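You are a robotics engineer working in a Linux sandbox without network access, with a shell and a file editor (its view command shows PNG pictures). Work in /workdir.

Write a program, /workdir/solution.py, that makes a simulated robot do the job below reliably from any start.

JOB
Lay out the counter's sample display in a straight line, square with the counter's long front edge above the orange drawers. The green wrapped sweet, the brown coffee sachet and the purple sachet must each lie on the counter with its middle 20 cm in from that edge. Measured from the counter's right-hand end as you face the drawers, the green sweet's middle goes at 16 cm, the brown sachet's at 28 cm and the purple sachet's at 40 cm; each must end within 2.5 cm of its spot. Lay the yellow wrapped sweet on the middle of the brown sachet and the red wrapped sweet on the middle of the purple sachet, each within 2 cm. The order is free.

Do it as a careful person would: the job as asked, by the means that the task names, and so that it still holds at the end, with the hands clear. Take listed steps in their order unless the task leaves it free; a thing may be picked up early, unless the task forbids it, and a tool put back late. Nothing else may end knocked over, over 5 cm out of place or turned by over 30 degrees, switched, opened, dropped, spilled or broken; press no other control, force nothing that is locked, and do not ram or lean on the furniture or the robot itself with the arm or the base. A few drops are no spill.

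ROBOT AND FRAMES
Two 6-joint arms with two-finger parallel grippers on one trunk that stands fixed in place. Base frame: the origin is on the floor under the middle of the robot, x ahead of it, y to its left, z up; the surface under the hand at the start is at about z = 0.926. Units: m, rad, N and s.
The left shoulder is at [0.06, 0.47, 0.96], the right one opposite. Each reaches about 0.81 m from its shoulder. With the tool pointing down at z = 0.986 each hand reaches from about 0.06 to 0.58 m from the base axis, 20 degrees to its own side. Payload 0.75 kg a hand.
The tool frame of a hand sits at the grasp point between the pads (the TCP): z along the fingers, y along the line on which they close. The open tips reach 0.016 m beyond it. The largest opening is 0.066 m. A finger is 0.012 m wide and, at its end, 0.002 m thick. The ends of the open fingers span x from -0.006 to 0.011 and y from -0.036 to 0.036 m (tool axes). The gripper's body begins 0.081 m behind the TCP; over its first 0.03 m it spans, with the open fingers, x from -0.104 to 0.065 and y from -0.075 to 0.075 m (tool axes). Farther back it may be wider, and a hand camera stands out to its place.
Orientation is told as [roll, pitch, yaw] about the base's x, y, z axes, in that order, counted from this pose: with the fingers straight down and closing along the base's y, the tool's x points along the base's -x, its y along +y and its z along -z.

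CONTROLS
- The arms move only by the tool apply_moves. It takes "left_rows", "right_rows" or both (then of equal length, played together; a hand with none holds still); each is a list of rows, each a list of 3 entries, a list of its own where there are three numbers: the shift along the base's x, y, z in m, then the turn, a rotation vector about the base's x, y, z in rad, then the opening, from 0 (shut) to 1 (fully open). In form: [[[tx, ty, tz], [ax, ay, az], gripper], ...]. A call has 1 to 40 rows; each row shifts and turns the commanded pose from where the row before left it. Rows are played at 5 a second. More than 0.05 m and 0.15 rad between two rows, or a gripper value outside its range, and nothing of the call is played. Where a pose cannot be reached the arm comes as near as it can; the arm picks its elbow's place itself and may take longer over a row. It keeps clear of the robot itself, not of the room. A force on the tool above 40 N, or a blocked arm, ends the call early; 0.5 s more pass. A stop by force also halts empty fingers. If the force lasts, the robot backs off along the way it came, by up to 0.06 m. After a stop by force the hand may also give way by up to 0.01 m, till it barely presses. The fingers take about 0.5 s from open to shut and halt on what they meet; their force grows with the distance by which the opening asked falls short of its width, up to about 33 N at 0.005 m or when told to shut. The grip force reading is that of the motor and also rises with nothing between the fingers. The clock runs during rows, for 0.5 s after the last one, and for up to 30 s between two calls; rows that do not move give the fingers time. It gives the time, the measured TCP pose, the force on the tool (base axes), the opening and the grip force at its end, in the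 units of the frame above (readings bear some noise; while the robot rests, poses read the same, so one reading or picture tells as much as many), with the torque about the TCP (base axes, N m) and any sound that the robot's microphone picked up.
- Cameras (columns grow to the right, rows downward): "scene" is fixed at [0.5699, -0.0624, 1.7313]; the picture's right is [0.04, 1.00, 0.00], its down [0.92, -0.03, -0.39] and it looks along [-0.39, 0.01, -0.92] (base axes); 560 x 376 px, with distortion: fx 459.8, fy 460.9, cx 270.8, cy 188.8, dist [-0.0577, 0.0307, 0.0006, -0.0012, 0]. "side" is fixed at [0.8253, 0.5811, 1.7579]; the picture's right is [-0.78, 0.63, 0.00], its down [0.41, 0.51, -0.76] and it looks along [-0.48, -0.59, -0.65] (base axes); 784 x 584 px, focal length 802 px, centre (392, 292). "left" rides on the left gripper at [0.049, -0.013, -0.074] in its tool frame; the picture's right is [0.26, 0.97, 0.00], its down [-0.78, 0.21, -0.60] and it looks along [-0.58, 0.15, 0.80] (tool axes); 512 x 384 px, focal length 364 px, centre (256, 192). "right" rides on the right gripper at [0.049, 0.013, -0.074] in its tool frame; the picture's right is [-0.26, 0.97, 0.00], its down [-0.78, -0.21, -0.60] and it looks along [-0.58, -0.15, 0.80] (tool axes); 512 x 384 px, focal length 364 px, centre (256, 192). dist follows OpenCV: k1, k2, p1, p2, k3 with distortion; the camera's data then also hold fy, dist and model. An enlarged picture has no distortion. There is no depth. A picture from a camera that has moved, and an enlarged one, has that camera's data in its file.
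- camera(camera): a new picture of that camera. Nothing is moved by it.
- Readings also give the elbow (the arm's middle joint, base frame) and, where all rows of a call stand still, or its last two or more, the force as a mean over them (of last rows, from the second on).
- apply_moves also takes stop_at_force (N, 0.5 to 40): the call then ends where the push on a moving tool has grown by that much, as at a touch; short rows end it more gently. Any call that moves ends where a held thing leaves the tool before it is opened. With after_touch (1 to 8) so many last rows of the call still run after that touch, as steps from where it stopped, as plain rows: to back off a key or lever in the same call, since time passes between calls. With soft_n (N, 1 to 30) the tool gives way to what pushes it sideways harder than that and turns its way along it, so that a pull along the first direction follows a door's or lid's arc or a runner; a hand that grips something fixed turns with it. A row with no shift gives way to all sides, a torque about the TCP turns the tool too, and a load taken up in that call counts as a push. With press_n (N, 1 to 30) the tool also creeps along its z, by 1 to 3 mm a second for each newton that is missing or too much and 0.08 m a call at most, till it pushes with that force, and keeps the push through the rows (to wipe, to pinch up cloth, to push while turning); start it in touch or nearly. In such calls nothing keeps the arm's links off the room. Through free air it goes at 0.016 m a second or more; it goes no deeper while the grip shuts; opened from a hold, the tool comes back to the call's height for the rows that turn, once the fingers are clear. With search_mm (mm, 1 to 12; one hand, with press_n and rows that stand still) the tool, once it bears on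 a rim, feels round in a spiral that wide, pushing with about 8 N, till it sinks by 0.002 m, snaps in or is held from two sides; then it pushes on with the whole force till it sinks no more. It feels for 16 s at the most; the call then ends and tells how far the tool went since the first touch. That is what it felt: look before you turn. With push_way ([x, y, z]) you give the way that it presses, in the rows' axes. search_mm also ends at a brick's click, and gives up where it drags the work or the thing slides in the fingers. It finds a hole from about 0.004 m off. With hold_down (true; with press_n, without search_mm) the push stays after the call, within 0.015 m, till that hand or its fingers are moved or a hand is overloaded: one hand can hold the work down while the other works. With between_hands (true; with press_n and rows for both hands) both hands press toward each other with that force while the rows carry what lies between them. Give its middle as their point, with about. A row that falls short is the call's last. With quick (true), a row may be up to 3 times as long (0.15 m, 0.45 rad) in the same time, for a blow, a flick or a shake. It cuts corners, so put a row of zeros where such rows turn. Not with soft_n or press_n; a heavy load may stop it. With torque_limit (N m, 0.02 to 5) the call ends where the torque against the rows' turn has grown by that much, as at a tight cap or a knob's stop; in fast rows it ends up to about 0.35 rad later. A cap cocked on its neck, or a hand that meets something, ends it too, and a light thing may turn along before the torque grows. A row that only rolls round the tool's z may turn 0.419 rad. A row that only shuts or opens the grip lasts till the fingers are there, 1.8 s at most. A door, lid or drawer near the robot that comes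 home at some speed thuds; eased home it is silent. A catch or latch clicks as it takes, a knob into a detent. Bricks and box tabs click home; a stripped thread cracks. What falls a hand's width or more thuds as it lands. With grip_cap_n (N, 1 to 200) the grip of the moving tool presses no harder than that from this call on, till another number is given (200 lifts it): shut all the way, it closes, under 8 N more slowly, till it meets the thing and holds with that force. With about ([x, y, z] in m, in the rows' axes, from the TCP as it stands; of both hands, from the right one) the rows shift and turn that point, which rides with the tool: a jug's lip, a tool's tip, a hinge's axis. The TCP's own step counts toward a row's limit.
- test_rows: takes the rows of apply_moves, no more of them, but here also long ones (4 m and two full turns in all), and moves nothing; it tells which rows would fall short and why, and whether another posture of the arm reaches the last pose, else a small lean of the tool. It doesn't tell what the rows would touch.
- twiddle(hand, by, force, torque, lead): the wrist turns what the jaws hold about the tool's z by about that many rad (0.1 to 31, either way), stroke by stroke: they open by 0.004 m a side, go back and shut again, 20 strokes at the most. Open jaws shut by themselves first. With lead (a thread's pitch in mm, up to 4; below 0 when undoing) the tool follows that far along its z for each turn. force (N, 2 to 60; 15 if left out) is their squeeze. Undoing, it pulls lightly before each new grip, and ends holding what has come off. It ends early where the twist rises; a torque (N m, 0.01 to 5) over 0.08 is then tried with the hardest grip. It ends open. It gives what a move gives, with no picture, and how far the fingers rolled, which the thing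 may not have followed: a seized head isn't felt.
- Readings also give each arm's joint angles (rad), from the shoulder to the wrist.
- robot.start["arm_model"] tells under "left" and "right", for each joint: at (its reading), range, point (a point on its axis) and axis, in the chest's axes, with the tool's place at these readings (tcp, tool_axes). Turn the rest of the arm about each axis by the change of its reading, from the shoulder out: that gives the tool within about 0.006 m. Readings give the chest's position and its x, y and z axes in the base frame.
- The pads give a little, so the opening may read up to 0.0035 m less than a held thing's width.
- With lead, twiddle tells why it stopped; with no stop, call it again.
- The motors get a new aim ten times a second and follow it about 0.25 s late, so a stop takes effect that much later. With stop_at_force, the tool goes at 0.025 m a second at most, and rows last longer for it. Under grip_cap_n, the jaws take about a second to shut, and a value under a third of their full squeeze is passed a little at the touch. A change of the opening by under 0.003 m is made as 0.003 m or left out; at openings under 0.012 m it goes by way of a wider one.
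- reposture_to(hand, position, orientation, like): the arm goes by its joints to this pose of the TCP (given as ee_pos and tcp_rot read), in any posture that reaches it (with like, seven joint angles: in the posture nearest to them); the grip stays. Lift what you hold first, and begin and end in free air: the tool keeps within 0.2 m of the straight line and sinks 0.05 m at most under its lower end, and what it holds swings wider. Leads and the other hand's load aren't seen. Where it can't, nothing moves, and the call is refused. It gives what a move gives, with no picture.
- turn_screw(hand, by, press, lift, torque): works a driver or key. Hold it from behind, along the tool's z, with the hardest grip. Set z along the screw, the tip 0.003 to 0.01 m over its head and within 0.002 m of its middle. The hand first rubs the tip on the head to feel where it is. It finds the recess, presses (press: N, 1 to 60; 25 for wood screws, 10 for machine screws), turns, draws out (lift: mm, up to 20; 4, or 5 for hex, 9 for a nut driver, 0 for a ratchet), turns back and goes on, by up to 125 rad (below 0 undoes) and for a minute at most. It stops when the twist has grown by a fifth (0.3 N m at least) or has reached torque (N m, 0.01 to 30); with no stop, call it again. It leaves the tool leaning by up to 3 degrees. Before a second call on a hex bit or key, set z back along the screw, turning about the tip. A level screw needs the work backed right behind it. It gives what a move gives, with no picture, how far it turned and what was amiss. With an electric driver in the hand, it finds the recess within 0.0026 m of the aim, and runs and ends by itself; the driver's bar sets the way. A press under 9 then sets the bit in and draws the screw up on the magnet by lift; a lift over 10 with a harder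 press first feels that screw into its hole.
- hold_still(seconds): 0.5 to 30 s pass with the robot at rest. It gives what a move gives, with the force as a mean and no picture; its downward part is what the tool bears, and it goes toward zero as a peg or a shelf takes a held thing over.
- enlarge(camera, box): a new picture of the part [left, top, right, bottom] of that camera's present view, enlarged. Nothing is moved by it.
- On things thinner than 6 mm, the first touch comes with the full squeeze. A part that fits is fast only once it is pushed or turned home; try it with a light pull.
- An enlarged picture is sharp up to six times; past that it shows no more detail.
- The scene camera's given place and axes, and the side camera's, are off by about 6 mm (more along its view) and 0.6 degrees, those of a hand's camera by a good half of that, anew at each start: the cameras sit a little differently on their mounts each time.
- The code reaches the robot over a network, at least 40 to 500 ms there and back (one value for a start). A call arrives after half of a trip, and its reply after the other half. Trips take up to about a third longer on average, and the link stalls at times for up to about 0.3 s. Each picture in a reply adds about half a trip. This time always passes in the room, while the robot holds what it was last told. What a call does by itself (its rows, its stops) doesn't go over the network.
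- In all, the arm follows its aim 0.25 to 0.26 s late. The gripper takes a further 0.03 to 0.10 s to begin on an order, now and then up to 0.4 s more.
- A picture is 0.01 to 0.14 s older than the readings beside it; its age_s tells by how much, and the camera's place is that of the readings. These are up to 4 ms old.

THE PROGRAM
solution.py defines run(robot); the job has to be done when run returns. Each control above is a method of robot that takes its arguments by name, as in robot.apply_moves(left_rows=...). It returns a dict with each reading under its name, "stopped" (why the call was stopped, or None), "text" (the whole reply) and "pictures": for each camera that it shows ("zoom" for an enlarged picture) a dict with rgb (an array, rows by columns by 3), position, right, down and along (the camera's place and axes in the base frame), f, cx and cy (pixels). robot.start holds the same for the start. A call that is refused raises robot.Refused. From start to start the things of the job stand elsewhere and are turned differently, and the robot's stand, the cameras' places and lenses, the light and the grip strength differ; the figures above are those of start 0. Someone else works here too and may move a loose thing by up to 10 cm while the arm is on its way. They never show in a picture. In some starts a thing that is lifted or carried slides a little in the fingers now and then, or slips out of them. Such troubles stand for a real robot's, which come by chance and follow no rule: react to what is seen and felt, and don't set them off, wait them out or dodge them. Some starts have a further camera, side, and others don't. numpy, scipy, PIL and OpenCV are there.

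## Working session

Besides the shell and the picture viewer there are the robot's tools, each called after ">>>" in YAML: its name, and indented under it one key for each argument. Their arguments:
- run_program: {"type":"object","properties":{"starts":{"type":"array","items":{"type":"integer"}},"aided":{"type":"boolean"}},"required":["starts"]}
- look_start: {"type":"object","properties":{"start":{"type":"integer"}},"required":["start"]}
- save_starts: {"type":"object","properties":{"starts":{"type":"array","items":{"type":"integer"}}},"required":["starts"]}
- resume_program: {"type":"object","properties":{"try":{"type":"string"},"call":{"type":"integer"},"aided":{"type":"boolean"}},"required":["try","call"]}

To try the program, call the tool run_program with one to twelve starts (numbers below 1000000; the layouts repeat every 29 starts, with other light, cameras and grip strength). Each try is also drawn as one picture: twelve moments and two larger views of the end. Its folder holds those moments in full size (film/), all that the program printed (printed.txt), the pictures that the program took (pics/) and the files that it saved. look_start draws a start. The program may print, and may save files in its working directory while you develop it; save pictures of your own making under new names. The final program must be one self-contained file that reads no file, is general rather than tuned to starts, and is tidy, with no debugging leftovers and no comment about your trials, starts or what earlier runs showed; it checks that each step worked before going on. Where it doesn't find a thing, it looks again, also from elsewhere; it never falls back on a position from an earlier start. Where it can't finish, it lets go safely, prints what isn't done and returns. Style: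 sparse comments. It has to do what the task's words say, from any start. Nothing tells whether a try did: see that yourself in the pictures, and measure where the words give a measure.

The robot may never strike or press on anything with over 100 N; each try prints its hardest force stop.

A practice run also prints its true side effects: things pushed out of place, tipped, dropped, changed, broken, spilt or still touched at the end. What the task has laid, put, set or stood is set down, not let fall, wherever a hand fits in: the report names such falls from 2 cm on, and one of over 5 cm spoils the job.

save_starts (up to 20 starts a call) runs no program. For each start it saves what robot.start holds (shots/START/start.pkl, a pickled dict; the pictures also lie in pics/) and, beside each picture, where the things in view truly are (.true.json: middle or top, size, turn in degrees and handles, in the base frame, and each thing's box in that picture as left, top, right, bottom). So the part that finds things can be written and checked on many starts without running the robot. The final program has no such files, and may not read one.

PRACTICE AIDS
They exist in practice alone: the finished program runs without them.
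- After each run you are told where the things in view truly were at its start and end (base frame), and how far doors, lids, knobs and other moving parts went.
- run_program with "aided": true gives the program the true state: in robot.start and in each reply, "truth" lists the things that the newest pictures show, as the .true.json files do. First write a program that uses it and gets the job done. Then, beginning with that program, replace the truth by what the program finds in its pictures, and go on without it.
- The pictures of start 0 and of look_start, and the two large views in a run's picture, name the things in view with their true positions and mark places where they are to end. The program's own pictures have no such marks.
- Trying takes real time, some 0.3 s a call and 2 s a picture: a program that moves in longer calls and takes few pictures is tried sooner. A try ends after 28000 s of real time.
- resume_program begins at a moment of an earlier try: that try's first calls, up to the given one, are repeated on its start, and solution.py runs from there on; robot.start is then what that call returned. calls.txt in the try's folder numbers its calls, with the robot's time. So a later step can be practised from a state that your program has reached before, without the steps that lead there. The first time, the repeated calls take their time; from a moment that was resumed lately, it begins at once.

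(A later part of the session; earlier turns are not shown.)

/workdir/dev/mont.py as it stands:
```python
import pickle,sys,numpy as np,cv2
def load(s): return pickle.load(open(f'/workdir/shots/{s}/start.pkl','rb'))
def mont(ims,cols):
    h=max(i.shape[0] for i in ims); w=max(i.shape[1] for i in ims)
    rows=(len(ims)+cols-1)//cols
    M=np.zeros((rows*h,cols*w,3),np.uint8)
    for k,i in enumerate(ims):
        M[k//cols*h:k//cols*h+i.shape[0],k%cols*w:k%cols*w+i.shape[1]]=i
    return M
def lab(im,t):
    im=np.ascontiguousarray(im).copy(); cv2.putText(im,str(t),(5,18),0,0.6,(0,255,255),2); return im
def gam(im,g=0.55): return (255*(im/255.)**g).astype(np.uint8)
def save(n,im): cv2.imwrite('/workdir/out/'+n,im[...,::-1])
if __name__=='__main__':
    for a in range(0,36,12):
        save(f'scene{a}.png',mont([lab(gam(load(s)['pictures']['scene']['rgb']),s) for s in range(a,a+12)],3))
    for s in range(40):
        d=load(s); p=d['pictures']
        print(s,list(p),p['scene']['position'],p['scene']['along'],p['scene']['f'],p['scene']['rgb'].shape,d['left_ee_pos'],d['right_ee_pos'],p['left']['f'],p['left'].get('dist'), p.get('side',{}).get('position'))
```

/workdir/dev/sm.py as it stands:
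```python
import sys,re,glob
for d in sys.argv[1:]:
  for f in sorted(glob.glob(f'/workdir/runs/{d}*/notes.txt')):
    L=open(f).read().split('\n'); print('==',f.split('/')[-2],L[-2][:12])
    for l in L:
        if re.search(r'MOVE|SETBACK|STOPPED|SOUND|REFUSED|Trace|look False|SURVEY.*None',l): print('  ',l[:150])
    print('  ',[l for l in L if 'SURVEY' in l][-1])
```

>>> run_program:
  starts: [58,66,67,68,69,70,71,72]

```text
start 58: the program ran to its end; ended at 285 s after 193 calls; force stops 0; side effects: none; picture: runs/011_start58/film.png
truly, at the start (base frame, m): coffee sachet middle [0.451, 0.072, 0.93], turned -90.0 degrees; ube powder sachet middle [0.285, 0.128, 0.93], turned -90.0 degrees; wrapped polvoron middle [0.278, 0.025, 0.932], turned -90.0 degrees; wrapped polvoron middle [0.298, -0.082, 0.932], turned -90.0 degrees; wrapped polvoron middle [0.352, -0.188, 0.932], turned -90.0 degrees; calamansi middle [0.577, -0.116, 0.943], turned -137.0 degrees; calamansi middle [0.583, -0.075, 0.943], turned 57.0 degrees; calamansi middle [0.576, -0.015, 0.943], turned -75.0 degrees; calamansi middle [0.594, 0.017, 0.943], turned 105.0 degrees; calamansi middle [0.606, 0.048, 0.943], turned 157.0 degrees; calamansi middle [0.598, -0.041, 0.943], turned -124.0 degrees; calamansi middle [0.616, -0.079, 0.943], turned -139.0 degrees; juice dish middle [0.59, 0.27, 0.937], turned -90.0 degrees; calamansi middle [0.613, -0.012, 0.943], turned -169.0 degrees; calamansi middle [0.633, 0.071, 0.943], turned 60.0 degrees; calamansi middle [0.631, -0.109, 0.943], turned -4.0 degrees
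truly, at the end (base frame, m): coffee sachet middle [0.431, -0.067, 0.93], turned -90.0 degrees; ube powder sachet middle [0.425, 0.053, 0.93], turned -90.0 degrees; wrapped polvoron middle [0.431, -0.188, 0.932], turned 179.0 degrees; wrapped polvoron middle [0.427, -0.069, 0.941], turned -90.0 degrees; wrapped polvoron middle [0.426, 0.051, 0.941], turned 85.0 degrees; ice bowl middle [0.61, 0.48, 0.955], turned -90.0 degrees; ice cube middle [0.61, 0.464, 0.953], turned -90.0 degrees
Looking again: the brown sachet is not where it was
Looking again: the green sweet is not where it was
The display is laid out.

start 66: the program ran to its end; ended at 311 s after 181 calls; force stops 0; side effects: none; picture: runs/011_start66/film.png
truly, at the start (base frame, m): coffee sachet middle [0.361, 0.246, 0.93], turned -90.0 degrees; ube powder sachet middle [0.416, 0.35, 0.93], turned -90.0 degrees; wrapped polvoron middle [0.33, 0.022, 0.932], turned -90.0 degrees; wrapped polvoron middle [0.363, -0.101, 0.932], turned -90.0 degrees; wrapped polvoron middle [0.344, -0.207, 0.932], turned -90.0 degrees; calamansi middle [0.576, 0.085, 0.943], turned -75.0 degrees; calamansi middle [0.577, -0.016, 0.943], turned -137.0 degrees; calamansi middle [0.595, 0.117, 0.943], turned 105.0 degrees; calamansi middle [0.606, 0.148, 0.943], turned 157.0 degrees; calamansi middle [0.583, 0.025, 0.943], turned 57.0 degrees; calamansi middle [0.598, 0.059, 0.943], turned -124.0 degrees; calamansi middle [0.613, 0.088, 0.943], turned -169.0 degrees; calamansi middle [0.633, 0.171, 0.943], turned 60.0 degrees; juice dish middle [0.59, 0.37, 0.937], turned -90.0 degrees; calamansi middle [0.631, 0.118, 0.943], turned -125.0 degrees; calamansi middle [0.616, 0.021, 0.943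], turned -139.0 degrees
truly, at the end (base frame, m): coffee sachet middle [0.43, 0.033, 0.93], turned -90.0 degrees; ube powder sachet middle [0.428, 0.155, 0.93], turned -90.0 degrees; wrapped polvoron middle [0.432, -0.09, 0.932], turned 180.0 degrees; wrapped polvoron middle [0.429, 0.034, 0.941], turned -90.0 degrees; wrapped polvoron middle [0.425, 0.154, 0.941], turned 90.0 degrees; ice cube middle [0.61, 0.564, 0.953], turned -90.0 degrees; ice cube middle [0.61, 0.596, 0.953], turned -90.0 degrees; ice bowl middle [0.61, 0.58, 0.955], turned -90.0 degrees; halo-halo glass middle [0.58, 0.75, 0.992], turned -90.0 degrees; juice dish middle [0.59, 0.37, 0.937], turned -90.0 degrees
Looking again: the purple sachet is not where it was
The display is laid out.

start 67: the program ran to its end; ended at 277 s after 186 calls; force stops 0; side effects: none; picture: runs/011_start67/film.png
truly, at the start (base frame, m): coffee sachet middle [0.426, 0.048, 0.93], turned -90.0 degrees; ube powder sachet middle [0.268, 0.195, 0.93], turned -90.0 degrees; wrapped polvoron middle [0.264, -0.029, 0.932], turned -90.0 degrees; wrapped polvoron middle [0.328, -0.075, 0.932], turned -90.0 degrees; wrapped polvoron middle [0.475, -0.286, 0.932], turned -90.0 degrees; calamansi middle [0.577, -0.116, 0.943], turned -137.0 degrees; calamansi middle [0.583, -0.075, 0.943], turned 57.0 degrees; calamansi middle [0.576, -0.015, 0.943], turned -75.0 degrees; calamansi middle [0.598, -0.041, 0.943], turned -124.0 degrees; calamansi middle [0.616, -0.079, 0.943], turned -139.0 degrees; calamansi middle [0.631, -0.109, 0.943], turned -4.0 degrees; calamansi middle [0.594, 0.017, 0.943], turned 105.0 degrees; calamansi middle [0.606, 0.048, 0.943], turned 157.0 degrees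; calamansi middle [0.613, -0.011, 0.943], turned -169.0 degrees; calamansi middle [0.631, -0.049, 0.943], turned -59.0 degrees; calamansi middle [0.656, -0.082, 0.943], turned -134.0 degrees
truly, at the end (base frame, m): coffee sachet middle [0.43, -0.069, 0.93], turned -90.0 degrees; ube powder sachet middle [0.424, 0.053, 0.93], turned -90.0 degrees; wrapped polvoron middle [0.43, -0.189, 0.932], turned 0.0 degrees; wrapped polvoron middle [0.43, -0.068, 0.941], turned -90.0 degrees; wrapped polvoron middle [0.424, 0.056, 0.941], turned -94.0 degrees
truly, parts that move: straw drawer slides from 0 (shut) to 370 (open) mm: 0 at the start, 0 to 0 on the way, 0 at the end
Looking again: the brown sachet is not where it was
The display is laid out.

start 68: the program ran to its end; ended at 217 s after 148 calls; force stops 0; side effects: none; picture: runs/011_start68/film.png
truly, at the start (base frame, m): coffee sachet middle [0.339, 0.106, 0.93], turned -90.0 degrees; ube powder sachet middle [0.353, 0.181, 0.93], turned -90.0 degrees; wrapped polvoron middle [0.323, -0.018, 0.932], turned -90.0 degrees; wrapped polvoron middle [0.271, -0.088, 0.932], turned -90.0 degrees; wrapped polvoron middle [0.337, -0.113, 0.932], turned -90.0 degrees; calamansi middle [0.577, -0.066, 0.943], turned -137.0 degrees; calamansi middle [0.576, 0.035, 0.943], turned -75.0 degrees; calamansi middle [0.583, -0.025, 0.943], turned 57.0 degrees; calamansi middle [0.595, 0.067, 0.943], turned 105.0 degrees; calamansi middle [0.606, 0.098, 0.943], turned 157.0 degrees; calamansi middle [0.598, 0.009, 0.943], turned -124.0 degrees; calamansi middle [0.613, 0.038, 0.943], turned -169.0 degrees; calamansi middle [0.616, -0.029, 0.943], turned -139.0 degrees; calamansi middle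 [0.631, -0.059, 0.943], turned -4.0 degrees; calamansi middle [0.633, 0.121, 0.943], turned 60.0 degrees; calamansi middle [0.631, 0.068, 0.943], turned -125.0 degrees
truly, at the end (base frame, m): coffee sachet middle [0.43, -0.019, 0.93], turned -95.0 degrees; ube powder sachet middle [0.428, 0.102, 0.93], turned -90.0 degrees; wrapped polvoron middle [0.429, -0.139, 0.932], turned 1.0 degrees; wrapped polvoron middle [0.429, -0.018, 0.941], turned -90.0 degrees; wrapped polvoron middle [0.431, 0.105, 0.941], turned -91.0 degrees
The display is laid out.

start 69: the program ran to its end; ended at 293 s after 179 calls; force stops 0; side effects: none; picture: runs/011_start69/film.png
truly, at the start (base frame, m): coffee sachet middle [0.415, 0.052, 0.93], turned -90.0 degrees; ube powder sachet middle [0.453, 0.221, 0.93], turned -90.0 degrees; wrapped polvoron middle [0.349, -0.038, 0.932], turned -90.0 degrees; wrapped polvoron middle [0.39, -0.14, 0.932], turned -90.0 degrees; wrapped polvoron middle [0.489, -0.218, 0.932], turned -90.0 degrees; calamansi middle [0.626, 0.035, 0.943], turned -75.0 degrees; calamansi middle [0.645, 0.067, 0.943], turned 105.0 degrees; calamansi middle [0.633, -0.025, 0.943], turned 57.0 degrees; calamansi middle [0.627, -0.066, 0.943], turned -137.0 degrees; calamansi middle [0.656, 0.098, 0.943], turned 157.0 degrees; calamansi middle [0.648, 0.009, 0.943], turned -124.0 degrees; calamansi middle [0.663, 0.038, 0.943], turned -169.0 degrees; calamansi middle [0.681, 0.068, 0.943], turned -125.0 degrees; calamansi middle [0.666, -0.029, 0.943], turned -139.0 degrees; calamansi middle [0.683, 0.121, 0.943], turned 60.0 degrees; calamansi middle [0.681, 0.001, 0.943], turned -59.0 degrees
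truly, at the end (base frame, m): coffee sachet middle [0.482, -0.019, 0.93], turned -95.0 degrees; ube powder sachet middle [0.479, 0.1, 0.93], turned -91.0 degrees; wrapped polvoron middle [0.479, -0.141, 0.932], turned -180.0 degrees; wrapped polvoron middle [0.481, -0.018, 0.941], turned -91.0 degrees; wrapped polvoron middle [0.473, 0.098, 0.941], turned 89.0 degrees
Looking again: the brown sachet is not where it was
The display is laid out.

start 70: the program ran to its end; ended at 282 s after 194 calls; force stops 0; side effects: none; picture: runs/011_start70/film.png
truly, at the start (base frame, m): coffee sachet middle [0.349, 0.0, 0.93], turned -90.0 degrees; ube powder sachet middle [0.393, 0.122, 0.93], turned -90.0 degrees; wrapped polvoron middle [0.361, -0.178, 0.932], turned -90.0 degrees; wrapped polvoron middle [0.279, -0.166, 0.932], turned -90.0 degrees; wrapped polvoron middle [0.469, -0.301, 0.932], turned -90.0 degrees; calamansi middle [0.576, -0.015, 0.943], turned -75.0 degrees; calamansi middle [0.594, 0.017, 0.943], turned 105.0 degrees; calamansi middle [0.583, -0.075, 0.943], turned 57.0 degrees; calamansi middle [0.598, -0.041, 0.943], turned -124.0 degrees; calamansi middle [0.606, 0.048, 0.943], turned 157.0 degrees; calamansi middle [0.577, -0.116, 0.943], turned -137.0 degrees; calamansi middle [0.613, -0.011, 0.943], turned -169.0 degrees; calamansi middle [0.631, 0.018, 0.943], turned -125.0 degrees; calamansi middle [0.616, -0.079, 0.943], turned -139.0 degrees; calamansi middle [0.633, 0.071, 0.943], turned 60.0 degrees; calamansi middle [0.631, -0.049, 0.943], turned -59.0 degrees
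truly, at the end (base frame, m): coffee sachet middle [0.436, -0.066, 0.93], turned -88.0 degrees; ube powder sachet middle [0.428, 0.054, 0.93], turned -90.0 degrees; wrapped polvoron middle [0.431, -0.189, 0.932], turned 1.0 degrees; wrapped polvoron middle [0.434, -0.068, 0.941], turned 1.0 degrees; wrapped polvoron middle [0.427, 0.055, 0.941], turned -93.0 degrees
The display is laid out.

start 71: the program ran to its end; ended at 321 s after 196 calls; force stops 0; side effects: none; picture: runs/011_start71/film.png
truly, at the start (base frame, m): coffee sachet middle [0.476, 0.107, 0.93], turned -90.0 degrees; halo-halo counter top [0.63, 0.7, 0.926], turned -90.0 degrees; ube powder sachet middle [0.374, 0.278, 0.93], turned -90.0 degrees; wrapped polvoron middle [0.417, -0.172, 0.932], turned -90.0 degrees; wrapped polvoron middle [0.322, -0.07, 0.932], turned -90.0 degrees; wrapped polvoron middle [0.374, -0.185, 0.932], turned -90.0 degrees; halo-halo glass middle [0.63, 0.65, 0.992], turned -90.0 degrees; halo-halo glass middle [0.66, 0.75, 0.992], turned -90.0 degrees; calamansi middle [0.627, -0.116, 0.943], turned -137.0 degrees; sago tub middle [0.65, 0.92, 0.963], turned -90.0 degrees; calamansi middle [0.633, -0.075, 0.943], turned 57.0 degrees; calamansi middle [0.626, -0.015, 0.943], turned -75.0 degrees; ice bowl middle [0.66, 0.48, 0.955], turned -90.0 degrees; calamansi middle [0.648, -0.041, 0.943], turned -124.0 degrees; calamansi middle [0.644, 0.017, 0.943], turned 105.0 degrees; calamansi middle [0.666, -0.079, 0.943], turned -139.0 degrees
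truly, at the end (base frame, m): coffee sachet middle [0.483, -0.065, 0.93], turned -90.0 degrees; ube powder sachet middle [0.477, 0.056, 0.93], turned -90.0 degrees; wrapped polvoron middle [0.48, -0.187, 0.932], turned 0.0 degrees; wrapped polvoron middle [0.483, -0.069, 0.941], turned -180.0 degrees; wrapped polvoron middle [0.475, 0.053, 0.941], turned -91.0 degrees
The display is laid out.

start 72: the program ran to its end; ended at 284 s after 173 calls; force stops 0; side effects: none; picture: runs/011_start72/film.png
truly, at the start (base frame, m): coffee sachet middle [0.284, 0.118, 0.93], turned -90.0 degrees; ube powder sachet middle [0.433, 0.241, 0.93], turned -90.0 degrees; wrapped polvoron middle [0.303, -0.141, 0.932], turned -90.0 degrees; wrapped polvoron middle [0.261, -0.051, 0.932], turned -90.0 degrees; wrapped polvoron middle [0.326, -0.253, 0.932], turned -90.0 degrees; calamansi middle [0.577, -0.116, 0.943], turned -137.0 degrees; calamansi middle [0.583, -0.075, 0.943], turned 57.0 degrees; calamansi middle [0.576, -0.015, 0.943], turned -75.0 degrees; calamansi middle [0.598, -0.041, 0.943], turned -124.0 degrees; calamansi middle [0.616, -0.079, 0.943], turned -139.0 degrees; calamansi middle [0.631, -0.109, 0.943], turned -4.0 degrees; calamansi middle [0.594, 0.017, 0.943], turned 105.0 degrees; calamansi middle [0.606, 0.048, 0.943], turned 157.0 degrees; calamansi middle [0.613, -0.011, 0.943], turned -169.0 degrees; calamansi middle [0.631, -0.049, 0.943], turned -59.0 degrees; calamansi middle [0.664, -0.124, 0.943], turned 139.0 degrees
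truly, at the end (base frame, m): coffee sachet middle [0.434, -0.072, 0.93], turned -90.0 degrees; ube powder sachet middle [0.431, 0.046, 0.93], turned -89.0 degrees; wrapped polvoron middle [0.431, -0.194, 0.932], turned 0.0 degrees; wrapped polvoron middle [0.433, -0.074, 0.941], turned 90.0 degrees; wrapped polvoron middle [0.429, 0.049, 0.941], turned -92.0 degrees; halo-halo glass middle [0.58, 0.65, 0.992], turned -90.0 degrees; ice cube middle [0.61, 0.497, 0.953], turned -90.0 degrees; ice bowl middle [0.61, 0.48, 0.955], turned -90.0 degrees; ice cube middle [0.61, 0.464, 0.953], turned -90.0 degrees
The display is laid out.
```

```bash
cd /workdir; python3 dev/sm.py 011 | grep -v "^ *[0-9.]* #[0-9]* MOVE" | cut -c1-140; cat runs/011*/notes.txt | grep "grip" | awk '{for(i=1;i<=NF;i++) if($i=="tip") print $4,$(i+1),$(i+3)}' | sort | awk '{k=$1" "($3>45?"sachet":"sweet"); a[k]=a[k]" "$2} END{for(k in a) print k":"a[k]}'
```

```text
== 011_start58  284.3 #193 
     35.9 #20 SETBACK the brown sachet is not where it was
     56.4 #30 SETBACK the green sweet is not where it was
    273.1 #183   look False [-7.3  7.7  0.8] [ 0.8  1.7 -1.2] tip 27.4
    284.3 #193 SURVEY b(199.6 279.6 0) p(194.4 397.6 0) g(200.6 159.8 -2) r(196.5 398.8 85) y(196.5 278.6 -90)
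== 011_start66  309.4 #181 
     85.7 #45 SETBACK the purple sachet is not where it was
    309.4 #181 SURVEY b(199.4 280.7 -1) p(197.8 401.3 0) g(201.0 157.2 -2) r(195.2 401.1 89) y(198.3 280.3 90)
== 011_start67  276.8 #186 
     36.8 #19 SETBACK the brown sachet is not where it was
     74.8 #43   look False [-14.5   5.4   1.8] [-2.1 -0.4  2. ] tip 14.8
    147.3 #94   look False [-16.7   4.5   2.4] [-2.1  0.3  2.2] tip 14.3
    276.8 #186 SURVEY b(201.3 278.8 -0) p(195.7 400.8 -0) g(200.9 158.8 -0) r(194.2 403.3 86) y(200.4 277.1 88)
== 011_start68  216.6 #148 
     35.8 #20   look False [14.7 15.9 -3.4] [1.3 2.5 3.7] tip 12.8
    216.6 #148 SURVEY b(201.5 278.7 -5) p(199.9 400.8 0) g(200.4 157.8 0) r(202.0 400.9 88) y(200.6 276.7 88)
== 011_start69  291.6 #179 
     37.6 #18 SETBACK the brown sachet is not where it was
    235.8 #140   look False [8.2 3.6 1.9] [1.4 1.2 1.1] tip 24.2
    291.6 #179 SURVEY b(202.1 280.9 -5) p(198.8 398.8 -0) g(199.1 158.3 -1) r(192.7 399.7 88) y(201.4 282.9 88)
== 011_start70  281.9 #194 
    201.7 #133   look False [13.6  6.  -0.9] [-3.8 -5.1  0.6] tip 25.4
    234.2 #159   look False [ 8.8  7.7 -5.5] [-4.6 -2.9 -0.5] tip 22.2
    281.9 #194 SURVEY b(205.7 280.5 1) p(197.7 400.0 -0) g(199.0 159.0 -0) r(194.8 403.8 87) y(200.4 279.6 -1)
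== 011_start71  320.1 #196 
    134.2 #79   look False [-6.7 -3.2  1.7] [ 2.7 -0.2 -2.4] tip 12.4
    263.5 #158   look False [-5.7 -0.8  1.5] [ 1.8 -0.3 -2.7] tip 30.4
    320.1 #196 SURVEY b(202.9 281.1 -0) p(197.8 401.1 -0) g(200.6 159.6 -1) r(195.8 398.1 90) y(203.1 275.1 -0)
== 011_start72  282.4 #173 
    135.3 #81   look False [-3.7  1.4  1.3] [ 2.1 -0.1 -0.3] tip 15.3
    282.4 #173 SURVEY b(202.1 281.0 0) p(198.2 400.0 0) g(201.1 157.0 -1) r(200.6 401.7 87) y(205.5 277.0 89)
(0.042,) sweet: 10.2 10.3 10.4 10.4 10.7 11.4 11.6 12.0 12.1 12.6 12.8 13.2 13.3 13.6 14.4 16.7 17.9 2.3 2.5 2.7 3.1 3.5 3.6 3.6 4.1 4.1 4.3 5.0 9.1
(0.066,) sachet: 1.1 1.7 1.9 2.2 2.4 2.4 2.9 2.9 3.0 3.3 3.6 3.6 3.7 3.9 4.0 4.3 4.8 5.3 5.6 6.9
(0.0,) sachet: -0.9 0.6 0.8 0.9 1.5 1.5 1.8 1.9 1.9 2.0 2.4 2.6 2.6 2.9 3.6 3.7 3.8 3.9 4.1 6.7
(0.0,) sweet: -0.5 -1.1 0.5 0.5 0.6 0.7 0.7 0.9 1.1 1.6 1.6 1.9 11.3 2.3 2.4 2.6 2.7 2.7 3.0 3.0 3.1 3.6 3.7 3.7 3.8 3.9 4.5 4.7 8.5
```

>>> run_program:
  starts: [73,74,75,76,77,78,79,80,81,82]

```text
start 73: the program ran to its end; ended at 306 s after 172 calls; force stops 0; side effects: none; picture: runs/012_start73/film.png
truly, at the start (base frame, m): coffee sachet middle [0.352, 0.028, 0.93], turned -90.0 degrees; ube powder sachet middle [0.409, 0.233, 0.93], turned -90.0 degrees; wrapped polvoron middle [0.331, -0.172, 0.932], turned -90.0 degrees; wrapped polvoron middle [0.356, -0.049, 0.932], turned -90.0 degrees; wrapped polvoron middle [0.261, -0.197, 0.932], turned -90.0 degrees; calamansi middle [0.576, -0.015, 0.943], turned -75.0 degrees; calamansi middle [0.594, 0.017, 0.943], turned 105.0 degrees; calamansi middle [0.606, 0.048, 0.943], turned 157.0 degrees; calamansi middle [0.577, -0.116, 0.943], turned -137.0 degrees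; calamansi middle [0.583, -0.075, 0.943], turned 57.0 degrees; calamansi middle [0.598, -0.041, 0.943], turned -124.0 degrees; calamansi middle [0.613, -0.011, 0.943], turned -169.0 degrees; calamansi middle [0.633, 0.071, 0.943], turned 60.0 degrees; calamansi middle [0.631, 0.018, 0.943], turned -125.0 degrees; calamansi middle [0.616, -0.079, 0.943], turned -139.0 degrees; juice dish middle [0.59, 0.27, 0.937], turned -90.0 degrees
truly, at the end (base frame, m): coffee sachet middle [0.427, -0.072, 0.93], turned -90.0 degrees; ube powder sachet middle [0.428, 0.049, 0.93], turned -90.0 degrees; wrapped polvoron middle [0.429, -0.191, 0.932], turned 0.0 degrees; wrapped polvoron middle [0.428, -0.066, 0.941], turned 89.0 degrees; wrapped polvoron middle [0.428, 0.05, 0.941], turned 85.0 degrees; halo-halo glass middle [0.58, 0.65, 0.992], turned -90.0 degrees; ice cube middle [0.61, 0.497, 0.953], turned -90.0 degrees; ice bowl middle [0.61, 0.48, 0.955], turned -90.0 degrees; ice cube middle [0.61, 0.464, 0.953], turned -90.0 degrees
The display is laid out.

start 74: the program ran to its end; ended at 298 s after 191 calls; force stops 0; side effects: none; picture: runs/012_start74/film.png
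truly, at the start (base frame, m): coffee sachet middle [0.373, 0.066, 0.93], turned -90.0 degrees; ube powder sachet middle [0.396, 0.234, 0.93], turned -90.0 degrees; wrapped polvoron middle [0.296, -0.086, 0.932], turned -90.0 degrees; wrapped polvoron middle [0.364, -0.12, 0.932], turned -90.0 degrees; wrapped polvoron middle [0.285, -0.255, 0.932], turned -90.0 degrees; calamansi middle [0.577, -0.116, 0.943], turned -137.0 degrees; calamansi middle [0.583, -0.075, 0.943], turned 57.0 degrees; calamansi middle [0.576, -0.015, 0.943], turned -75.0 degrees; calamansi middle [0.594, 0.017, 0.943], turned 105.0 degrees; calamansi middle [0.606, 0.048, 0.943], turned 157.0 degrees; calamansi middle [0.631, -0.109, 0.943], turned -4.0 degrees; calamansi middle [0.616, -0.079, 0.943], turned -139.0 degrees; calamansi middle [0.598, -0.041, 0.943], turned -124.0 degrees; mango middle [0.67, -0.26, 0.952], turned -10.0 degrees; calamansi middle [0.613, -0.011, 0.943], turned -169.0 degrees; calamansi middle [0.664, -0.124, 0.943], turned 139.0 degrees
truly, at the end (base frame, m): coffee sachet middle [0.429, -0.073, 0.93], turned -90.0 degrees; ube powder sachet middle [0.427, 0.046, 0.93], turned -90.0 degrees; wrapped polvoron middle [0.424, -0.191, 0.932], turned 1.0 degrees; wrapped polvoron middle [0.428, -0.075, 0.941], turned 90.0 degrees; wrapped polvoron middle [0.429, 0.05, 0.941], turned -96.0 degrees
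The display is laid out.

start 75: the program ran to its end; ended at 346 s after 201 calls; force stops 0; side effects: none; picture: runs/012_start75/film.png
truly, at the start (base frame, m): coffee sachet middle [0.404, 0.107, 0.93], turned -90.0 degrees; ube powder sachet middle [0.323, 0.182, 0.93], turned -90.0 degrees; wrapped polvoron middle [0.304, 0.051, 0.932], turned -90.0 degrees; wrapped polvoron middle [0.27, -0.116, 0.932], turned -90.0 degrees; wrapped polvoron middle [0.353, -0.207, 0.932], turned -90.0 degrees; calamansi middle [0.577, -0.116, 0.943], turned -137.0 degrees; calamansi middle [0.576, -0.015, 0.943], turned -75.0 degrees; calamansi middle [0.583, -0.075, 0.943], turned 57.0 degrees; calamansi middle [0.594, 0.017, 0.943], turned 105.0 degrees; calamansi middle [0.606, 0.048, 0.943], turned 157.0 degrees; calamansi middle [0.598, -0.041, 0.943], turned -124.0 degrees; calamansi middle [0.616, -0.079, 0.943], turned -139.0 degrees; calamansi middle [0.613, -0.011, 0.943], turned -169.0 degrees; calamansi middle [0.633, 0.071, 0.943], turned 60.0 degrees; calamansi middle [0.631, 0.018, 0.943], turned -125.0 degrees; juice dish middle [0.59, 0.27, 0.937], turned -90.0 degrees
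truly, at the end (base frame, m): coffee sachet middle [0.431, -0.067, 0.93], turned -90.0 degrees; ube powder sachet middle [0.434, 0.055, 0.93], turned -92.0 degrees; wrapped polvoron middle [0.428, -0.189, 0.932], turned -180.0 degrees; wrapped polvoron middle [0.435, -0.068, 0.941], turned 90.0 degrees; wrapped polvoron middle [0.435, 0.054, 0.941], turned -90.0 degrees
The display is laid out.

start 76: the program ran to its end; ended at 293 s after 199 calls; force stops 0; side effects: none; picture: runs/012_start76/film.png
truly, at the start (base frame, m): coffee sachet middle [0.352, 0.114, 0.93], turned -90.0 degrees; ube powder sachet middle [0.467, 0.3, 0.93], turned -90.0 degrees; wrapped polvoron middle [0.405, -0.133, 0.932], turned -90.0 degrees; wrapped polvoron middle [0.311, -0.145, 0.932], turned -90.0 degrees; wrapped polvoron middle [0.487, -0.241, 0.932], turned -90.0 degrees; calamansi middle [0.626, 0.035, 0.943], turned -75.0 degrees; calamansi middle [0.645, 0.067, 0.943], turned 105.0 degrees; calamansi middle [0.656, 0.098, 0.943], turned 157.0 degrees; calamansi middle [0.627, -0.066, 0.943], turned -137.0 degrees; calamansi middle [0.633, -0.025, 0.943], turned 57.0 degrees; calamansi middle [0.648, 0.009, 0.943], turned -124.0 degrees; juice dish middle [0.64, 0.32, 0.937], turned -90.0 degrees; calamansi middle [0.663, 0.038, 0.943], turned -169.0 degrees; calamansi middle [0.683, 0.121, 0.943], turned 60.0 degrees; calamansi middle [0.681, 0.068, 0.943], turned -125.0 degrees; calamansi middle [0.666, -0.029, 0.943], turned -139.0 degrees
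truly, at the end (base frame, m): coffee sachet middle [0.48, -0.022, 0.93], turned -88.0 degrees; ube powder sachet middle [0.48, 0.098, 0.93], turned -90.0 degrees; wrapped polvoron middle [0.477, -0.142, 0.932], turned -180.0 degrees; wrapped polvoron middle [0.482, -0.023, 0.941], turned 88.0 degrees; wrapped polvoron middle [0.481, 0.097, 0.941], turned 180.0 degrees
Looking again: stopped in row 7 (left hand): the held thing left the tool; the commanded pose is now the measured one
Looking again: the brown sachet is not where it was
The display is laid out.

start 77: the program ran to its end; ended at 276 s after 173 calls; force stops 0; side effects: none; picture: runs/012_start77/film.png
truly, at the start (base frame, m): coffee sachet middle [0.417, 0.098, 0.93], turned -90.0 degrees; ube powder sachet middle [0.276, 0.192, 0.93], turned -90.0 degrees; wrapped polvoron middle [0.338, -0.039, 0.932], turned -90.0 degrees; wrapped polvoron middle [0.278, -0.173, 0.932], turned -90.0 degrees; wrapped polvoron middle [0.394, -0.249, 0.932], turned -90.0 degrees; calamansi middle [0.576, 0.035, 0.943], turned -75.0 degrees; calamansi middle [0.595, 0.067, 0.943], turned 105.0 degrees; calamansi middle [0.583, -0.025, 0.943], turned 57.0 degrees; calamansi middle [0.606, 0.098, 0.943], turned 157.0 degrees; calamansi middle [0.598, 0.009, 0.943], turned -124.0 degrees; calamansi middle [0.613, 0.038, 0.943], turned -169.0 degrees; calamansi middle [0.577, -0.066, 0.943], turned -137.0 degrees; calamansi middle [0.631, 0.068, 0.943], turned -125.0 degrees; calamansi middle [0.633, 0.121, 0.943], turned 60.0 degrees; calamansi middle [0.616, -0.029, 0.943], turned -139.0 degrees; calamansi middle [0.631, 0.001, 0.943], turned -59.0 degrees
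truly, at the end (base frame, m): coffee sachet middle [0.428, -0.019, 0.93], turned -93.0 degrees; ube powder sachet middle [0.423, 0.101, 0.93], turned -90.0 degrees; wrapped polvoron middle [0.426, -0.138, 0.932], turned 0.0 degrees; wrapped polvoron middle [0.429, -0.023, 0.941], turned 90.0 degrees; wrapped polvoron middle [0.422, 0.105, 0.941], turned 90.0 degrees; halo-halo glass middle [0.58, 0.7, 0.992], turned -90.0 degrees; ice cube middle [0.61, 0.514, 0.953], turned -90.0 degrees; ice bowl middle [0.61, 0.53, 0.955], turned -90.0 degrees
The display is laid out.

start 78: the program ran to its end; ended at 355 s after 208 calls; force stops 0; side effects: none; picture: runs/012_start78/film.png
truly, at the start (base frame, m): coffee sachet middle [0.357, 0.153, 0.93], turned -90.0 degrees; ube powder sachet middle [0.354, 0.307, 0.93], turned -90.0 degrees; wrapped polvoron middle [0.308, -0.024, 0.932], turned -90.0 degrees; wrapped polvoron middle [0.351, -0.051, 0.932], turned -90.0 degrees; wrapped polvoron middle [0.492, -0.26, 0.932], turned -90.0 degrees; calamansi middle [0.627, -0.066, 0.943], turned -137.0 degrees; calamansi middle [0.633, -0.025, 0.943], turned 57.0 degrees; calamansi middle [0.626, 0.035, 0.943], turned -75.0 degrees; calamansi middle [0.645, 0.067, 0.943], turned 105.0 degrees; calamansi middle [0.648, 0.009, 0.943], turned -124.0 degrees; calamansi middle [0.656, 0.098, 0.943], turned 157.0 degrees; calamansi middle [0.666, -0.029, 0.943], turned -139.0 degrees; calamansi middle [0.663, 0.038, 0.943], turned -169.0 degrees; calamansi middle [0.681, -0.059, 0.943], turned -4.0 degrees
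truly, at the end (base frame, m): coffee sachet middle [0.48, -0.021, 0.93], turned -96.0 degrees; ube powder sachet middle [0.483, 0.105, 0.93], turned -90.0 degrees; wrapped polvoron middle [0.48, -0.142, 0.932], turned -180.0 degrees; wrapped polvoron middle [0.482, -0.022, 0.941], turned -93.0 degrees; wrapped polvoron middle [0.48, 0.105, 0.941], turned -179.0 degrees; halo-halo glass middle [0.63, 0.7, 0.992], turned -90.0 degrees; ice cube middle [0.66, 0.546, 0.953], turned -90.0 degrees; ice cube middle [0.66, 0.514, 0.953], turned -90.0 degrees; ice bowl middle [0.66, 0.53, 0.955], turned -90.0 degrees
truly, parts that move: linen drawer slides from 0 (shut) to 370 (open) mm: 0 at the start, 0 to 0 on the way, 0 at the end
Looking again: the brown sachet is not where it was
The display is laid out.

start 79: the program ran to its end; ended at 270 s after 172 calls; force stops 0; side effects: none; picture: runs/012_start79/film.png
truly, at the start (base frame, m): coffee sachet middle [0.439, 0.018, 0.93], turned -90.0 degrees; halo-halo counter top [0.63, 0.65, 0.926], turned -90.0 degrees; ube powder sachet middle [0.326, 0.161, 0.93], turned -90.0 degrees; wrapped polvoron middle [0.307, -0.126, 0.932], turned -90.0 degrees; wrapped polvoron middle [0.345, -0.087, 0.932], turned -90.0 degrees; wrapped polvoron middle [0.303, -0.331, 0.932], turned -90.0 degrees; halo-halo glass middle [0.63, 0.6, 0.992], turned -90.0 degrees; halo-halo glass middle [0.66, 0.7, 0.992], turned -90.0 degrees; calamansi middle [0.627, -0.166, 0.943], turned -137.0 degrees; calamansi middle [0.633, -0.125, 0.943], turned 57.0 degrees; sago tub middle [0.65, 0.87, 0.963], turned -90.0 degrees; ice cube middle [0.66, 0.447, 0.953], turned -90.0 degrees; calamansi middle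 [0.626, -0.065, 0.943], turned -75.0 degrees; ice bowl middle [0.66, 0.43, 0.955], turned -90.0 degrees; calamansi middle [0.648, -0.091, 0.943], turned -124.0 degrees; ice cube middle [0.66, 0.414, 0.953], turned -90.0 degrees
truly, at the end (base frame, m): coffee sachet middle [0.439, 0.018, 0.93], turned -90.0 degrees; ube powder sachet middle [0.326, 0.161, 0.93], turned -90.0 degrees; wrapped polvoron middle [0.486, -0.24, 0.932], turned 0.0 degrees; wrapped polvoron middle [0.384, -0.117, 0.932], turned -1.0 degrees; wrapped polvoron middle [0.303, -0.331, 0.932], turned -90.0 degrees; halo-halo glass middle [0.63, 0.6, 0.992], turned -90.0 degrees
Looking again: the brown sachet is not where it was
Looking again: the brown sachet is not where it was
Looking again: the brown sachet is not where it was
Looking again: the brown sachet is not where it was
Looking again: the brown sachet is not where it was
Looking again: the brown sachet is not where it was
Looking again: the brown sachet is not where it was
Looking again: the brown sachet is not where it was
Looking again: the brown sachet is not where it was
Not done: brown sachet, purple sachet, red sweet, yellow sweet

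start 80: the program ran to its end; ended at 270 s after 182 calls; force stops 0; side effects: none; picture: runs/012_start80/film.png
truly, at the start (base frame, m): coffee sachet middle [0.459, 0.13, 0.93], turned -90.0 degrees; ube powder sachet middle [0.43, 0.201, 0.93], turned -90.0 degrees; wrapped polvoron middle [0.315, -0.097, 0.932], turned -90.0 degrees; wrapped polvoron middle [0.36, -0.223, 0.932], turned -90.0 degrees; wrapped polvoron middle [0.496, -0.227, 0.932], turned -90.0 degrees; calamansi middle [0.627, -0.066, 0.943], turned -137.0 degrees; calamansi middle [0.626, 0.035, 0.943], turned -75.0 degrees; calamansi middle [0.633, -0.025, 0.943], turned 57.0 degrees; calamansi middle [0.644, 0.067, 0.943], turned 105.0 degrees; calamansi middle [0.648, 0.009, 0.943], turned -124.0 degrees; calamansi middle [0.656, 0.098, 0.943], turned 157.0 degrees; calamansi middle [0.663, 0.039, 0.943], turned -169.0 degrees; calamansi middle [0.666, -0.029, 0.943], turned -139.0 degrees; calamansi middle [0.681, -0.059, 0.943], turned -4.0 degrees; calamansi middle [0.681, 0.068, 0.943], turned -125.0 degrees; calamansi middle [0.683, 0.121, 0.943], turned 60.0 degrees
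truly, at the end (base frame, m): coffee sachet middle [0.48, -0.013, 0.93], turned -94.0 degrees; ube powder sachet middle [0.479, 0.107, 0.93], turned -90.0 degrees; wrapped polvoron middle [0.485, -0.136, 0.932], turned -1.0 degrees; wrapped polvoron middle [0.482, -0.012, 0.941], turned -92.0 degrees; wrapped polvoron middle [0.479, 0.107, 0.941], turned -180.0 degrees
Looking again: the red sweet is not where it was
The display is laid out.

start 81: the program ran to its end; ended at 279 s after 142 calls; force stops 0; side effects: none; picture: runs/012_start81/film.png
truly, at the start (base frame, m): coffee sachet middle [0.426, -0.013, 0.93], turned -90.0 degrees; ube powder sachet middle [0.363, 0.139, 0.93], turned -90.0 degrees; wrapped polvoron middle [0.365, -0.166, 0.932], turned -90.0 degrees; wrapped polvoron middle [0.324, -0.179, 0.932], turned -90.0 degrees; wrapped polvoron middle [0.362, -0.285, 0.932], turned -90.0 degrees; calamansi middle [0.576, -0.065, 0.943], turned -75.0 degrees; calamansi middle [0.594, -0.033, 0.943], turned 105.0 degrees; calamansi middle [0.606, -0.002, 0.943], turned 157.0 degrees; calamansi middle [0.598, -0.091, 0.943], turned -124.0 degrees; calamansi middle [0.577, -0.166, 0.943], turned -137.0 degrees; calamansi middle [0.583, -0.125, 0.943], turned 57.0 degrees; calamansi middle [0.613, -0.061, 0.943], turned -169.0 degrees; calamansi middle [0.633, 0.021, 0.943], turned 60.0 degrees; juice dish middle [0.59, 0.22, 0.937], turned -90.0 degrees; calamansi middle [0.631, -0.032, 0.943], turned -125.0 degrees; calamansi middle [0.616, -0.129, 0.943], turned -139.0 degrees
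truly, at the end (base frame, m): coffee sachet middle [0.426, -0.013, 0.93], turned -90.0 degrees; ube powder sachet middle [0.363, 0.139, 0.93], turned -90.0 degrees; wrapped polvoron middle [0.427, -0.241, 0.932], turned 0.0 degrees; wrapped polvoron middle [0.324, -0.179, 0.932], turned -90.0 degrees; wrapped polvoron middle [0.362, -0.285, 0.932], turned -90.0 degrees; halo-halo glass middle [0.58, 0.6, 0.992], turned -90.0 degrees; halo-halo glass middle [0.61, 0.7, 0.992], turned -90.0 degrees; ice cube middle [0.61, 0.447, 0.953], turned -90.0 degrees; ice bowl middle [0.61, 0.43, 0.955], turned -90.0 degrees; ice cube middle [0.61, 0.414, 0.953], turned -90.0 degrees
truly, parts that move: linen drawer slides from 0 (shut) to 370 (open) mm: 0 at the start, 0 to 0 on the way, 0 at the end
Looking again: the brown sachet is not where it was
Looking again: the brown sachet is not where it was
Looking again: the brown sachet is not where it was
Looking again: the brown sachet is not where it was
Looking again: the brown sachet is not where it was
Looking again: the brown sachet is not where it was
Looking again: the brown sachet is not where it was
Looking again: the brown sachet is not where it was
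Looking again: the brown sachet is not where it was
Not done: brown sachet, purple sachet, red sweet, yellow sweet

start 82: the program ran to its end; ended at 278 s after 172 calls; force stops 0; side effects: none; picture: runs/012_start82/film.png
truly, at the start (base frame, m): coffee sachet middle [0.314, 0.067, 0.93], turned -90.0 degrees; ube powder sachet middle [0.45, 0.217, 0.93], turned -90.0 degrees; wrapped polvoron middle [0.389, -0.093, 0.932], turned -90.0 degrees; wrapped polvoron middle [0.438, -0.23, 0.932], turned -90.0 degrees; wrapped polvoron middle [0.308, -0.243, 0.932], turned -90.0 degrees; calamansi middle [0.627, -0.066, 0.943], turned -137.0 degrees; calamansi middle [0.633, -0.025, 0.943], turned 57.0 degrees; calamansi middle [0.626, 0.035, 0.943], turned -75.0 degrees; calamansi middle [0.645, 0.067, 0.943], turned 105.0 degrees; calamansi middle [0.666, -0.029, 0.943], turned -139.0 degrees; calamansi middle [0.648, 0.009, 0.943], turned -124.0 degrees; calamansi middle [0.681, -0.059, 0.943], turned -4.0 degrees; calamansi middle [0.656, 0.098, 0.943], turned 157.0 degrees; mango middle [0.72, -0.21, 0.952], turned -10.0 degrees; calamansi middle [0.663, 0.038, 0.943], turned -169.0 degrees; calamansi middle [0.681, 0.001, 0.943], turned -59.0 degrees
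truly, at the end (base frame, m): coffee sachet middle [0.478, -0.021, 0.93], turned -89.0 degrees; ube powder sachet middle [0.479, 0.102, 0.93], turned -91.0 degrees; wrapped polvoron middle [0.48, -0.142, 0.932], turned -180.0 degrees; wrapped polvoron middle [0.479, -0.021, 0.941], turned -179.0 degrees; wrapped polvoron middle [0.478, 0.101, 0.941], turned 90.0 degrees; halo-halo glass middle [0.63, 0.7, 0.992], turned -90.0 degrees; ice cube middle [0.66, 0.546, 0.953], turned -90.0 degrees; ice cube middle [0.66, 0.514, 0.953], turned -90.0 degrees; ice bowl middle [0.66, 0.53, 0.955], turned -90.0 degrees
truly, parts that move: linen drawer slides from 0 (shut) to 370 (open) mm: 0 at the start, 0 to 0 on the way, 0 at the end
The display is laid out.
```

```bash
cd /workdir && cut -c1-170 runs/012_start79/notes.txt | sed -n 7,26p; cut -c1-170 runs/012_start81/notes.txt | grep -v move| sed -n 3,22p; cat dev/replay.py
```

```text
  17.9 #14 SURVEY b(154.9 416.1 -1) p(42.0 558.8 -1) g(23.7 271.0 -91) r(19.2 65.9 -90) y(61.3 310.5 -91)
  17.9 #14 MOVE brown sachet left yaw 0 lean 31 roll 0 cost 3.3 from (435.5 27.5 0) to (345.7 20.1 1)
  30.9 #15   move [ 358.6   27.5 1004.4] miss [ 0.5 -3.7 -1.1] [-0.6  0.2  0.3] l tip 58.6 w 65.9 F [-8.3 18.1 -3.3] g 0.1
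  30.9 #16   look True [-2.   9.7  1.2] [-0.9  0.1  3.9] tip 59.3
  33.2 #17   move [395.2  27.5 984.4] miss [ 1.4 -3.6  2.4] [-0.7  0.1 -0.1] l tip 42.0 w 65.9 F [-9.2 15.8 -1.5] g 0.0
  33.2 #18   look True [-1.6 10.1  1.1] [-0.7  0.3  4.1] tip 41.9
  33.2 #18   find b(434.9 27.4 1)
  35.4 #19   move [431.9  27.3 961.4] miss [ 4.5 -3.1  3.3] [-0.3 -0.7 -0.2] l tip 20.2 w 65.9 F [-12.8  19.8  -2.4] g 0.1
  36.4 #20   move [431.9  27.3 961.4] miss [ 0.8 -2.8 -1.3] [-0.6  0.3  0. ] l tip 15.4 w 65.9 F [ 12.2 -19.   -0.3] g 0.0
  36.4 #21   look True [-2.3 10.6  0.5] [-0.7  0.1  4.1] tip 14.9
  36.4 #21   find b(404.6 25.8 5)
  36.4 #21 SETBACK the brown sachet is not where it was
  43.2 #22   move [ 240. -560. 1116.] miss [-1.2 -2.3  0.4] [-0.5  0.1 -0.3] r tip 174.1 w 65.9 F [-0.9  0.3  6.9] g 0.1
  45.0 #23   move [ 432.    25.  1014.7] miss [-1.  -0.1  0.2]  l tip 70.0 w 65.9 F [-10.   17.6  -8.8] g 0.0
  48.8 #24   move [ 240.  560. 1116.] miss [2.6 0.1 0.7] [ 0.8 -0.3 -0.3] l tip 174.2 w 65.9 F [ -8.   -4.2 -10.8] g 0.1
  48.8 #27 SURVEY b(154.7 416.5 0) p(42.0 558.8 -1) g(23.7 271.0 -91) r(19.2 65.2 -90) y(61.3 310.5 -91)
  48.8 #27 MOVE brown sachet left yaw 1 lean 31 roll 0 cost 3.4 from (435.3 27.9 1) to (345.7 20.1 1)
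  55.7 #28   move [ 358.4   26.6 1004.4] miss [-1.5  5.1  0.7] [-0.6  0.3  0.3] l tip 60.3 w 65.9 F [-7.2 19.7 -5.6] g 0.1
  55.7 #29   look True [-1.8  9.8  0.8] [-0.8  0.1  3.9] tip 60.6
  57.9 #30   move [395.1  27.2 984.4] miss [-0.7 -4.6  0.7] [-0.4  0.1  0.1] l tip 40.5 w 65.9 F [-10.6  20.   -2.9] g 0.0
  20.6 #12 SURVEY b(199.3 390.1 -1) p(136.1 542.9 -1) g(138.4 234.8 89) r(134.9 113.9 89) y(96.2 221.8 89)
  20.6 #12 MOVE green sweet right yaw -90 lean 0 roll 0 cost 0.0 from (365.5 -171.5 90) to (428.0 -245.6 1)
  34.8 #14   look True [ 0.3 -5.8  4.8] [2.1 2.8 1.9] tip 61.8
  37.4 #16   look True [ 0.4 -5.9  3.9] [2.1 3.  1.5] tip 37.1
  37.4 #16   find g(365.5 -172.5 90)
  40.0 #18   look True [ 0.5 -6.   3.4] [2.1 3.1 1.3] tip 21.6
  40.0 #18   find g(365.5 -173.5 90)
  50.5 #24   grip (0.0,) {'grip_cap_n': 4.0} r tip 2.7 w 24.6 F [1.6 2.2 1.1] g 4.5
  58.2 #27   look True [-0.4 -6.   2.8] [2.  2.  1.3] tip 29.2
  66.3 #32   grip (0.042,) {} r tip 2.3 w 41.6 F [2.1 2.3 1. ] g 0.1
  80.0 #39 SURVEY b(199.3 390.1 -1) p(136.1 542.9 -1) g(200.4 159.1 -1) r(134.9 113.9 -91) y(96.2 221.4 89)
  80.0 #39 MOVE brown sachet right yaw 0 lean 31 roll 0 cost 1.4 from (424.5 -15.5 0) to (426.6 -125.6 1)
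  88.2 #41   look True [-1.7 -9.9 -0.6] [-0.2  3.   1.4] tip 58.5
  91.2 #43   look True [-0.9 -9.3 -0.7] [-0.2  3.   1.1] tip 41.9
  91.2 #43   find b(423.5 -15.5 0)
  94.2 #45   look True [-0.6 -8.6 -0.9] [-0.2  2.7  1. ] tip 17.5
  94.2 #45   find b(399.5 -15.5 0)
  94.2 #45 SETBACK the brown sachet is not where it was
 101.2 #50 SURVEY b(199.3 390.1 -1) p(136.1 542.9 -1) g(200.5 159.1 -1) r(134.9 113.9 -91) y(96.2 221.4 89)
 101.2 #50 MOVE brown sachet right yaw 0 lean 31 roll 0 cost 1.3 from (424.5 -15.5 0) to (426.6 -125.6 1)
from lg import *
from mont import *
def replay(d,upto=None):
    """yields (call number, arm, view, ok) for hand looks"""
    st,L=loadlog(d)
    R=Fake(st); arms={s:Arm(R,s) for s in('left','right')}
    Z=[]; C=None; P=None; pend=[]
    for i,(n,k,o) in enumerate(L,1):
        if upto and i>upto: break
        if n!='enlarge' and Z:
            if C is None: C=Counter(Z)
            P=C.find(Z,THINGS); Z=[]
        if n=='apply_moves': arms['left' if 'left_rows' in k else 'right'].take_readings(o)
        elif n=='enlarge': Z.append(View(o['pictures']['zoom']))
        elif n=='camera':
            A=arms[k['camera']]; R.pic=o
            if C is None:
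                m,c=fit_mount(A.picture(),A.nominal_mount,A.mount_axes,A.width)
                if c>0.25: A.mount=m
            else:
                v,ok=A.look(C); yield i,A,v,ok,C,P
if __name__=='__main__':
    d=sys.argv[1]; th={t.name[0]:t for t in THINGS}[sys.argv[2]]; want=[int(a) for a in sys.argv[3:]]; ims=[]
    for i,A,v,ok,C,P in replay(d,max(want)):
        if i in want:
            W=Window(P[th],0.085); rgb,seen=v.from_above(W,TOP+0.006); hsv=balanced_hsv(rgb,seen&C.holds(W.xy,0))
            col=likeness(hsv,th)
            z=lambda a:cv2.resize(a,(384,384))
            ims.append(np.hstack([lab(gam(v.rgb.astype(np.uint8)),i),z(gam((rgb*seen[...,None]).astype(np.uint8))),z(np.dstack([col*255*seen,col*255*seen,col*255*seen+60*~seen]).astype(np.uint8))]))
            print(i,ok,C.find([v],[th],W).get(th),P[th])
    save('a.png',np.vstack(ims))
```

View /workdir/runs/012_start79/film.png

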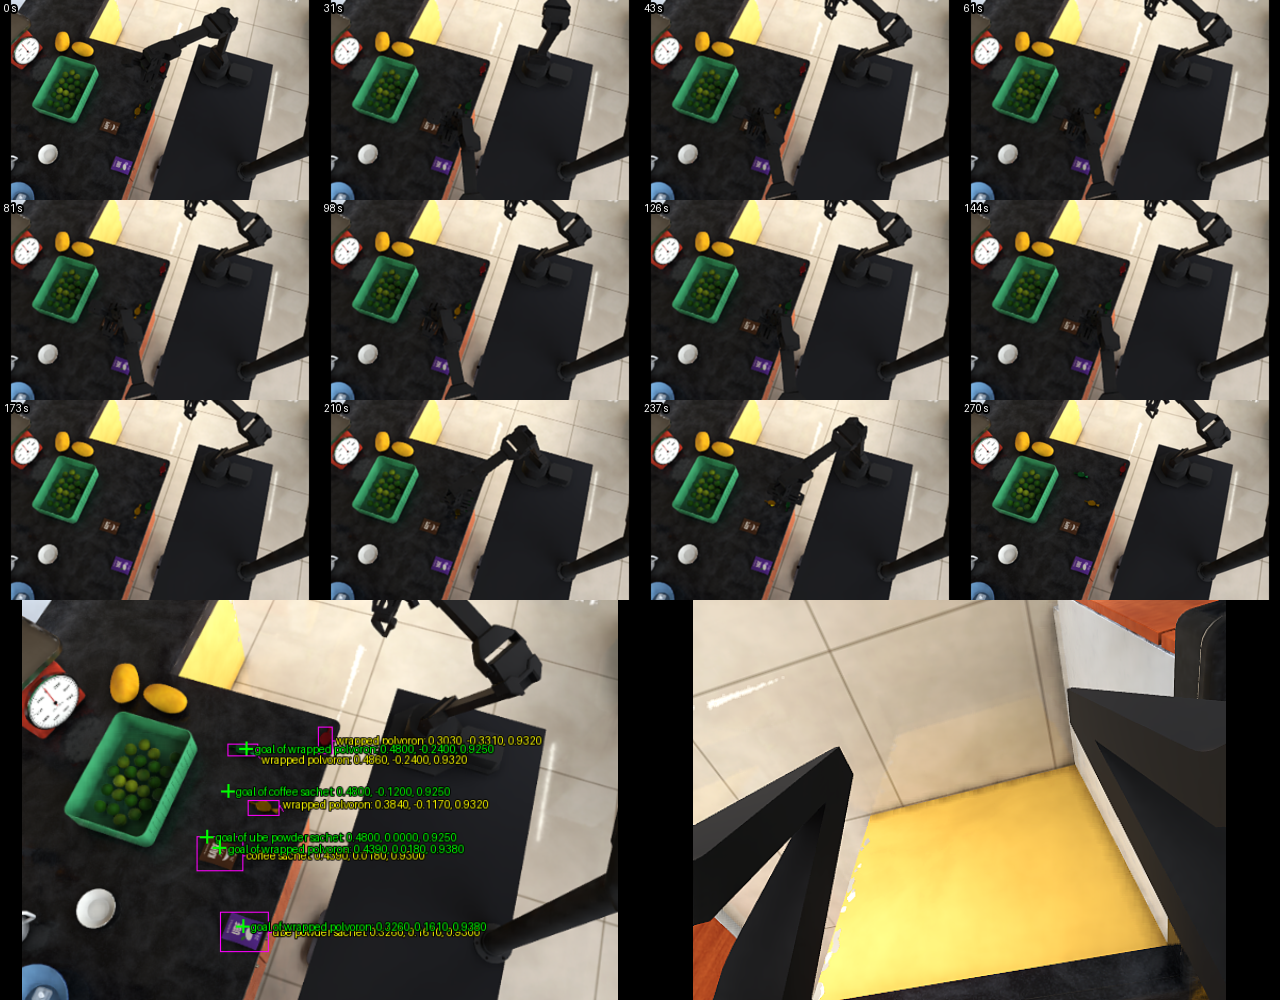

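```bash
cd /workdir/dev && python3 replay.py 012_start79 b 18 21 && cp ../out/a.png ../out/b.png && python3 replay.py 012_start81 b 45 && python3 -c "
import cv2,numpy as np
cv2.imwrite('../out/a.png',np.vstack([cv2.imread('../out/b.png'),cv2.imread('../out/a.png')]))"
```

```text
18 True [0.4 0.  0. ] [0.4 0.  0. ]
21 True [0.4 0.  0.1] [0.4 0.  0. ]
45 True [ 0.4 -0.   0. ] [ 0.4 -0.   0. ]
```

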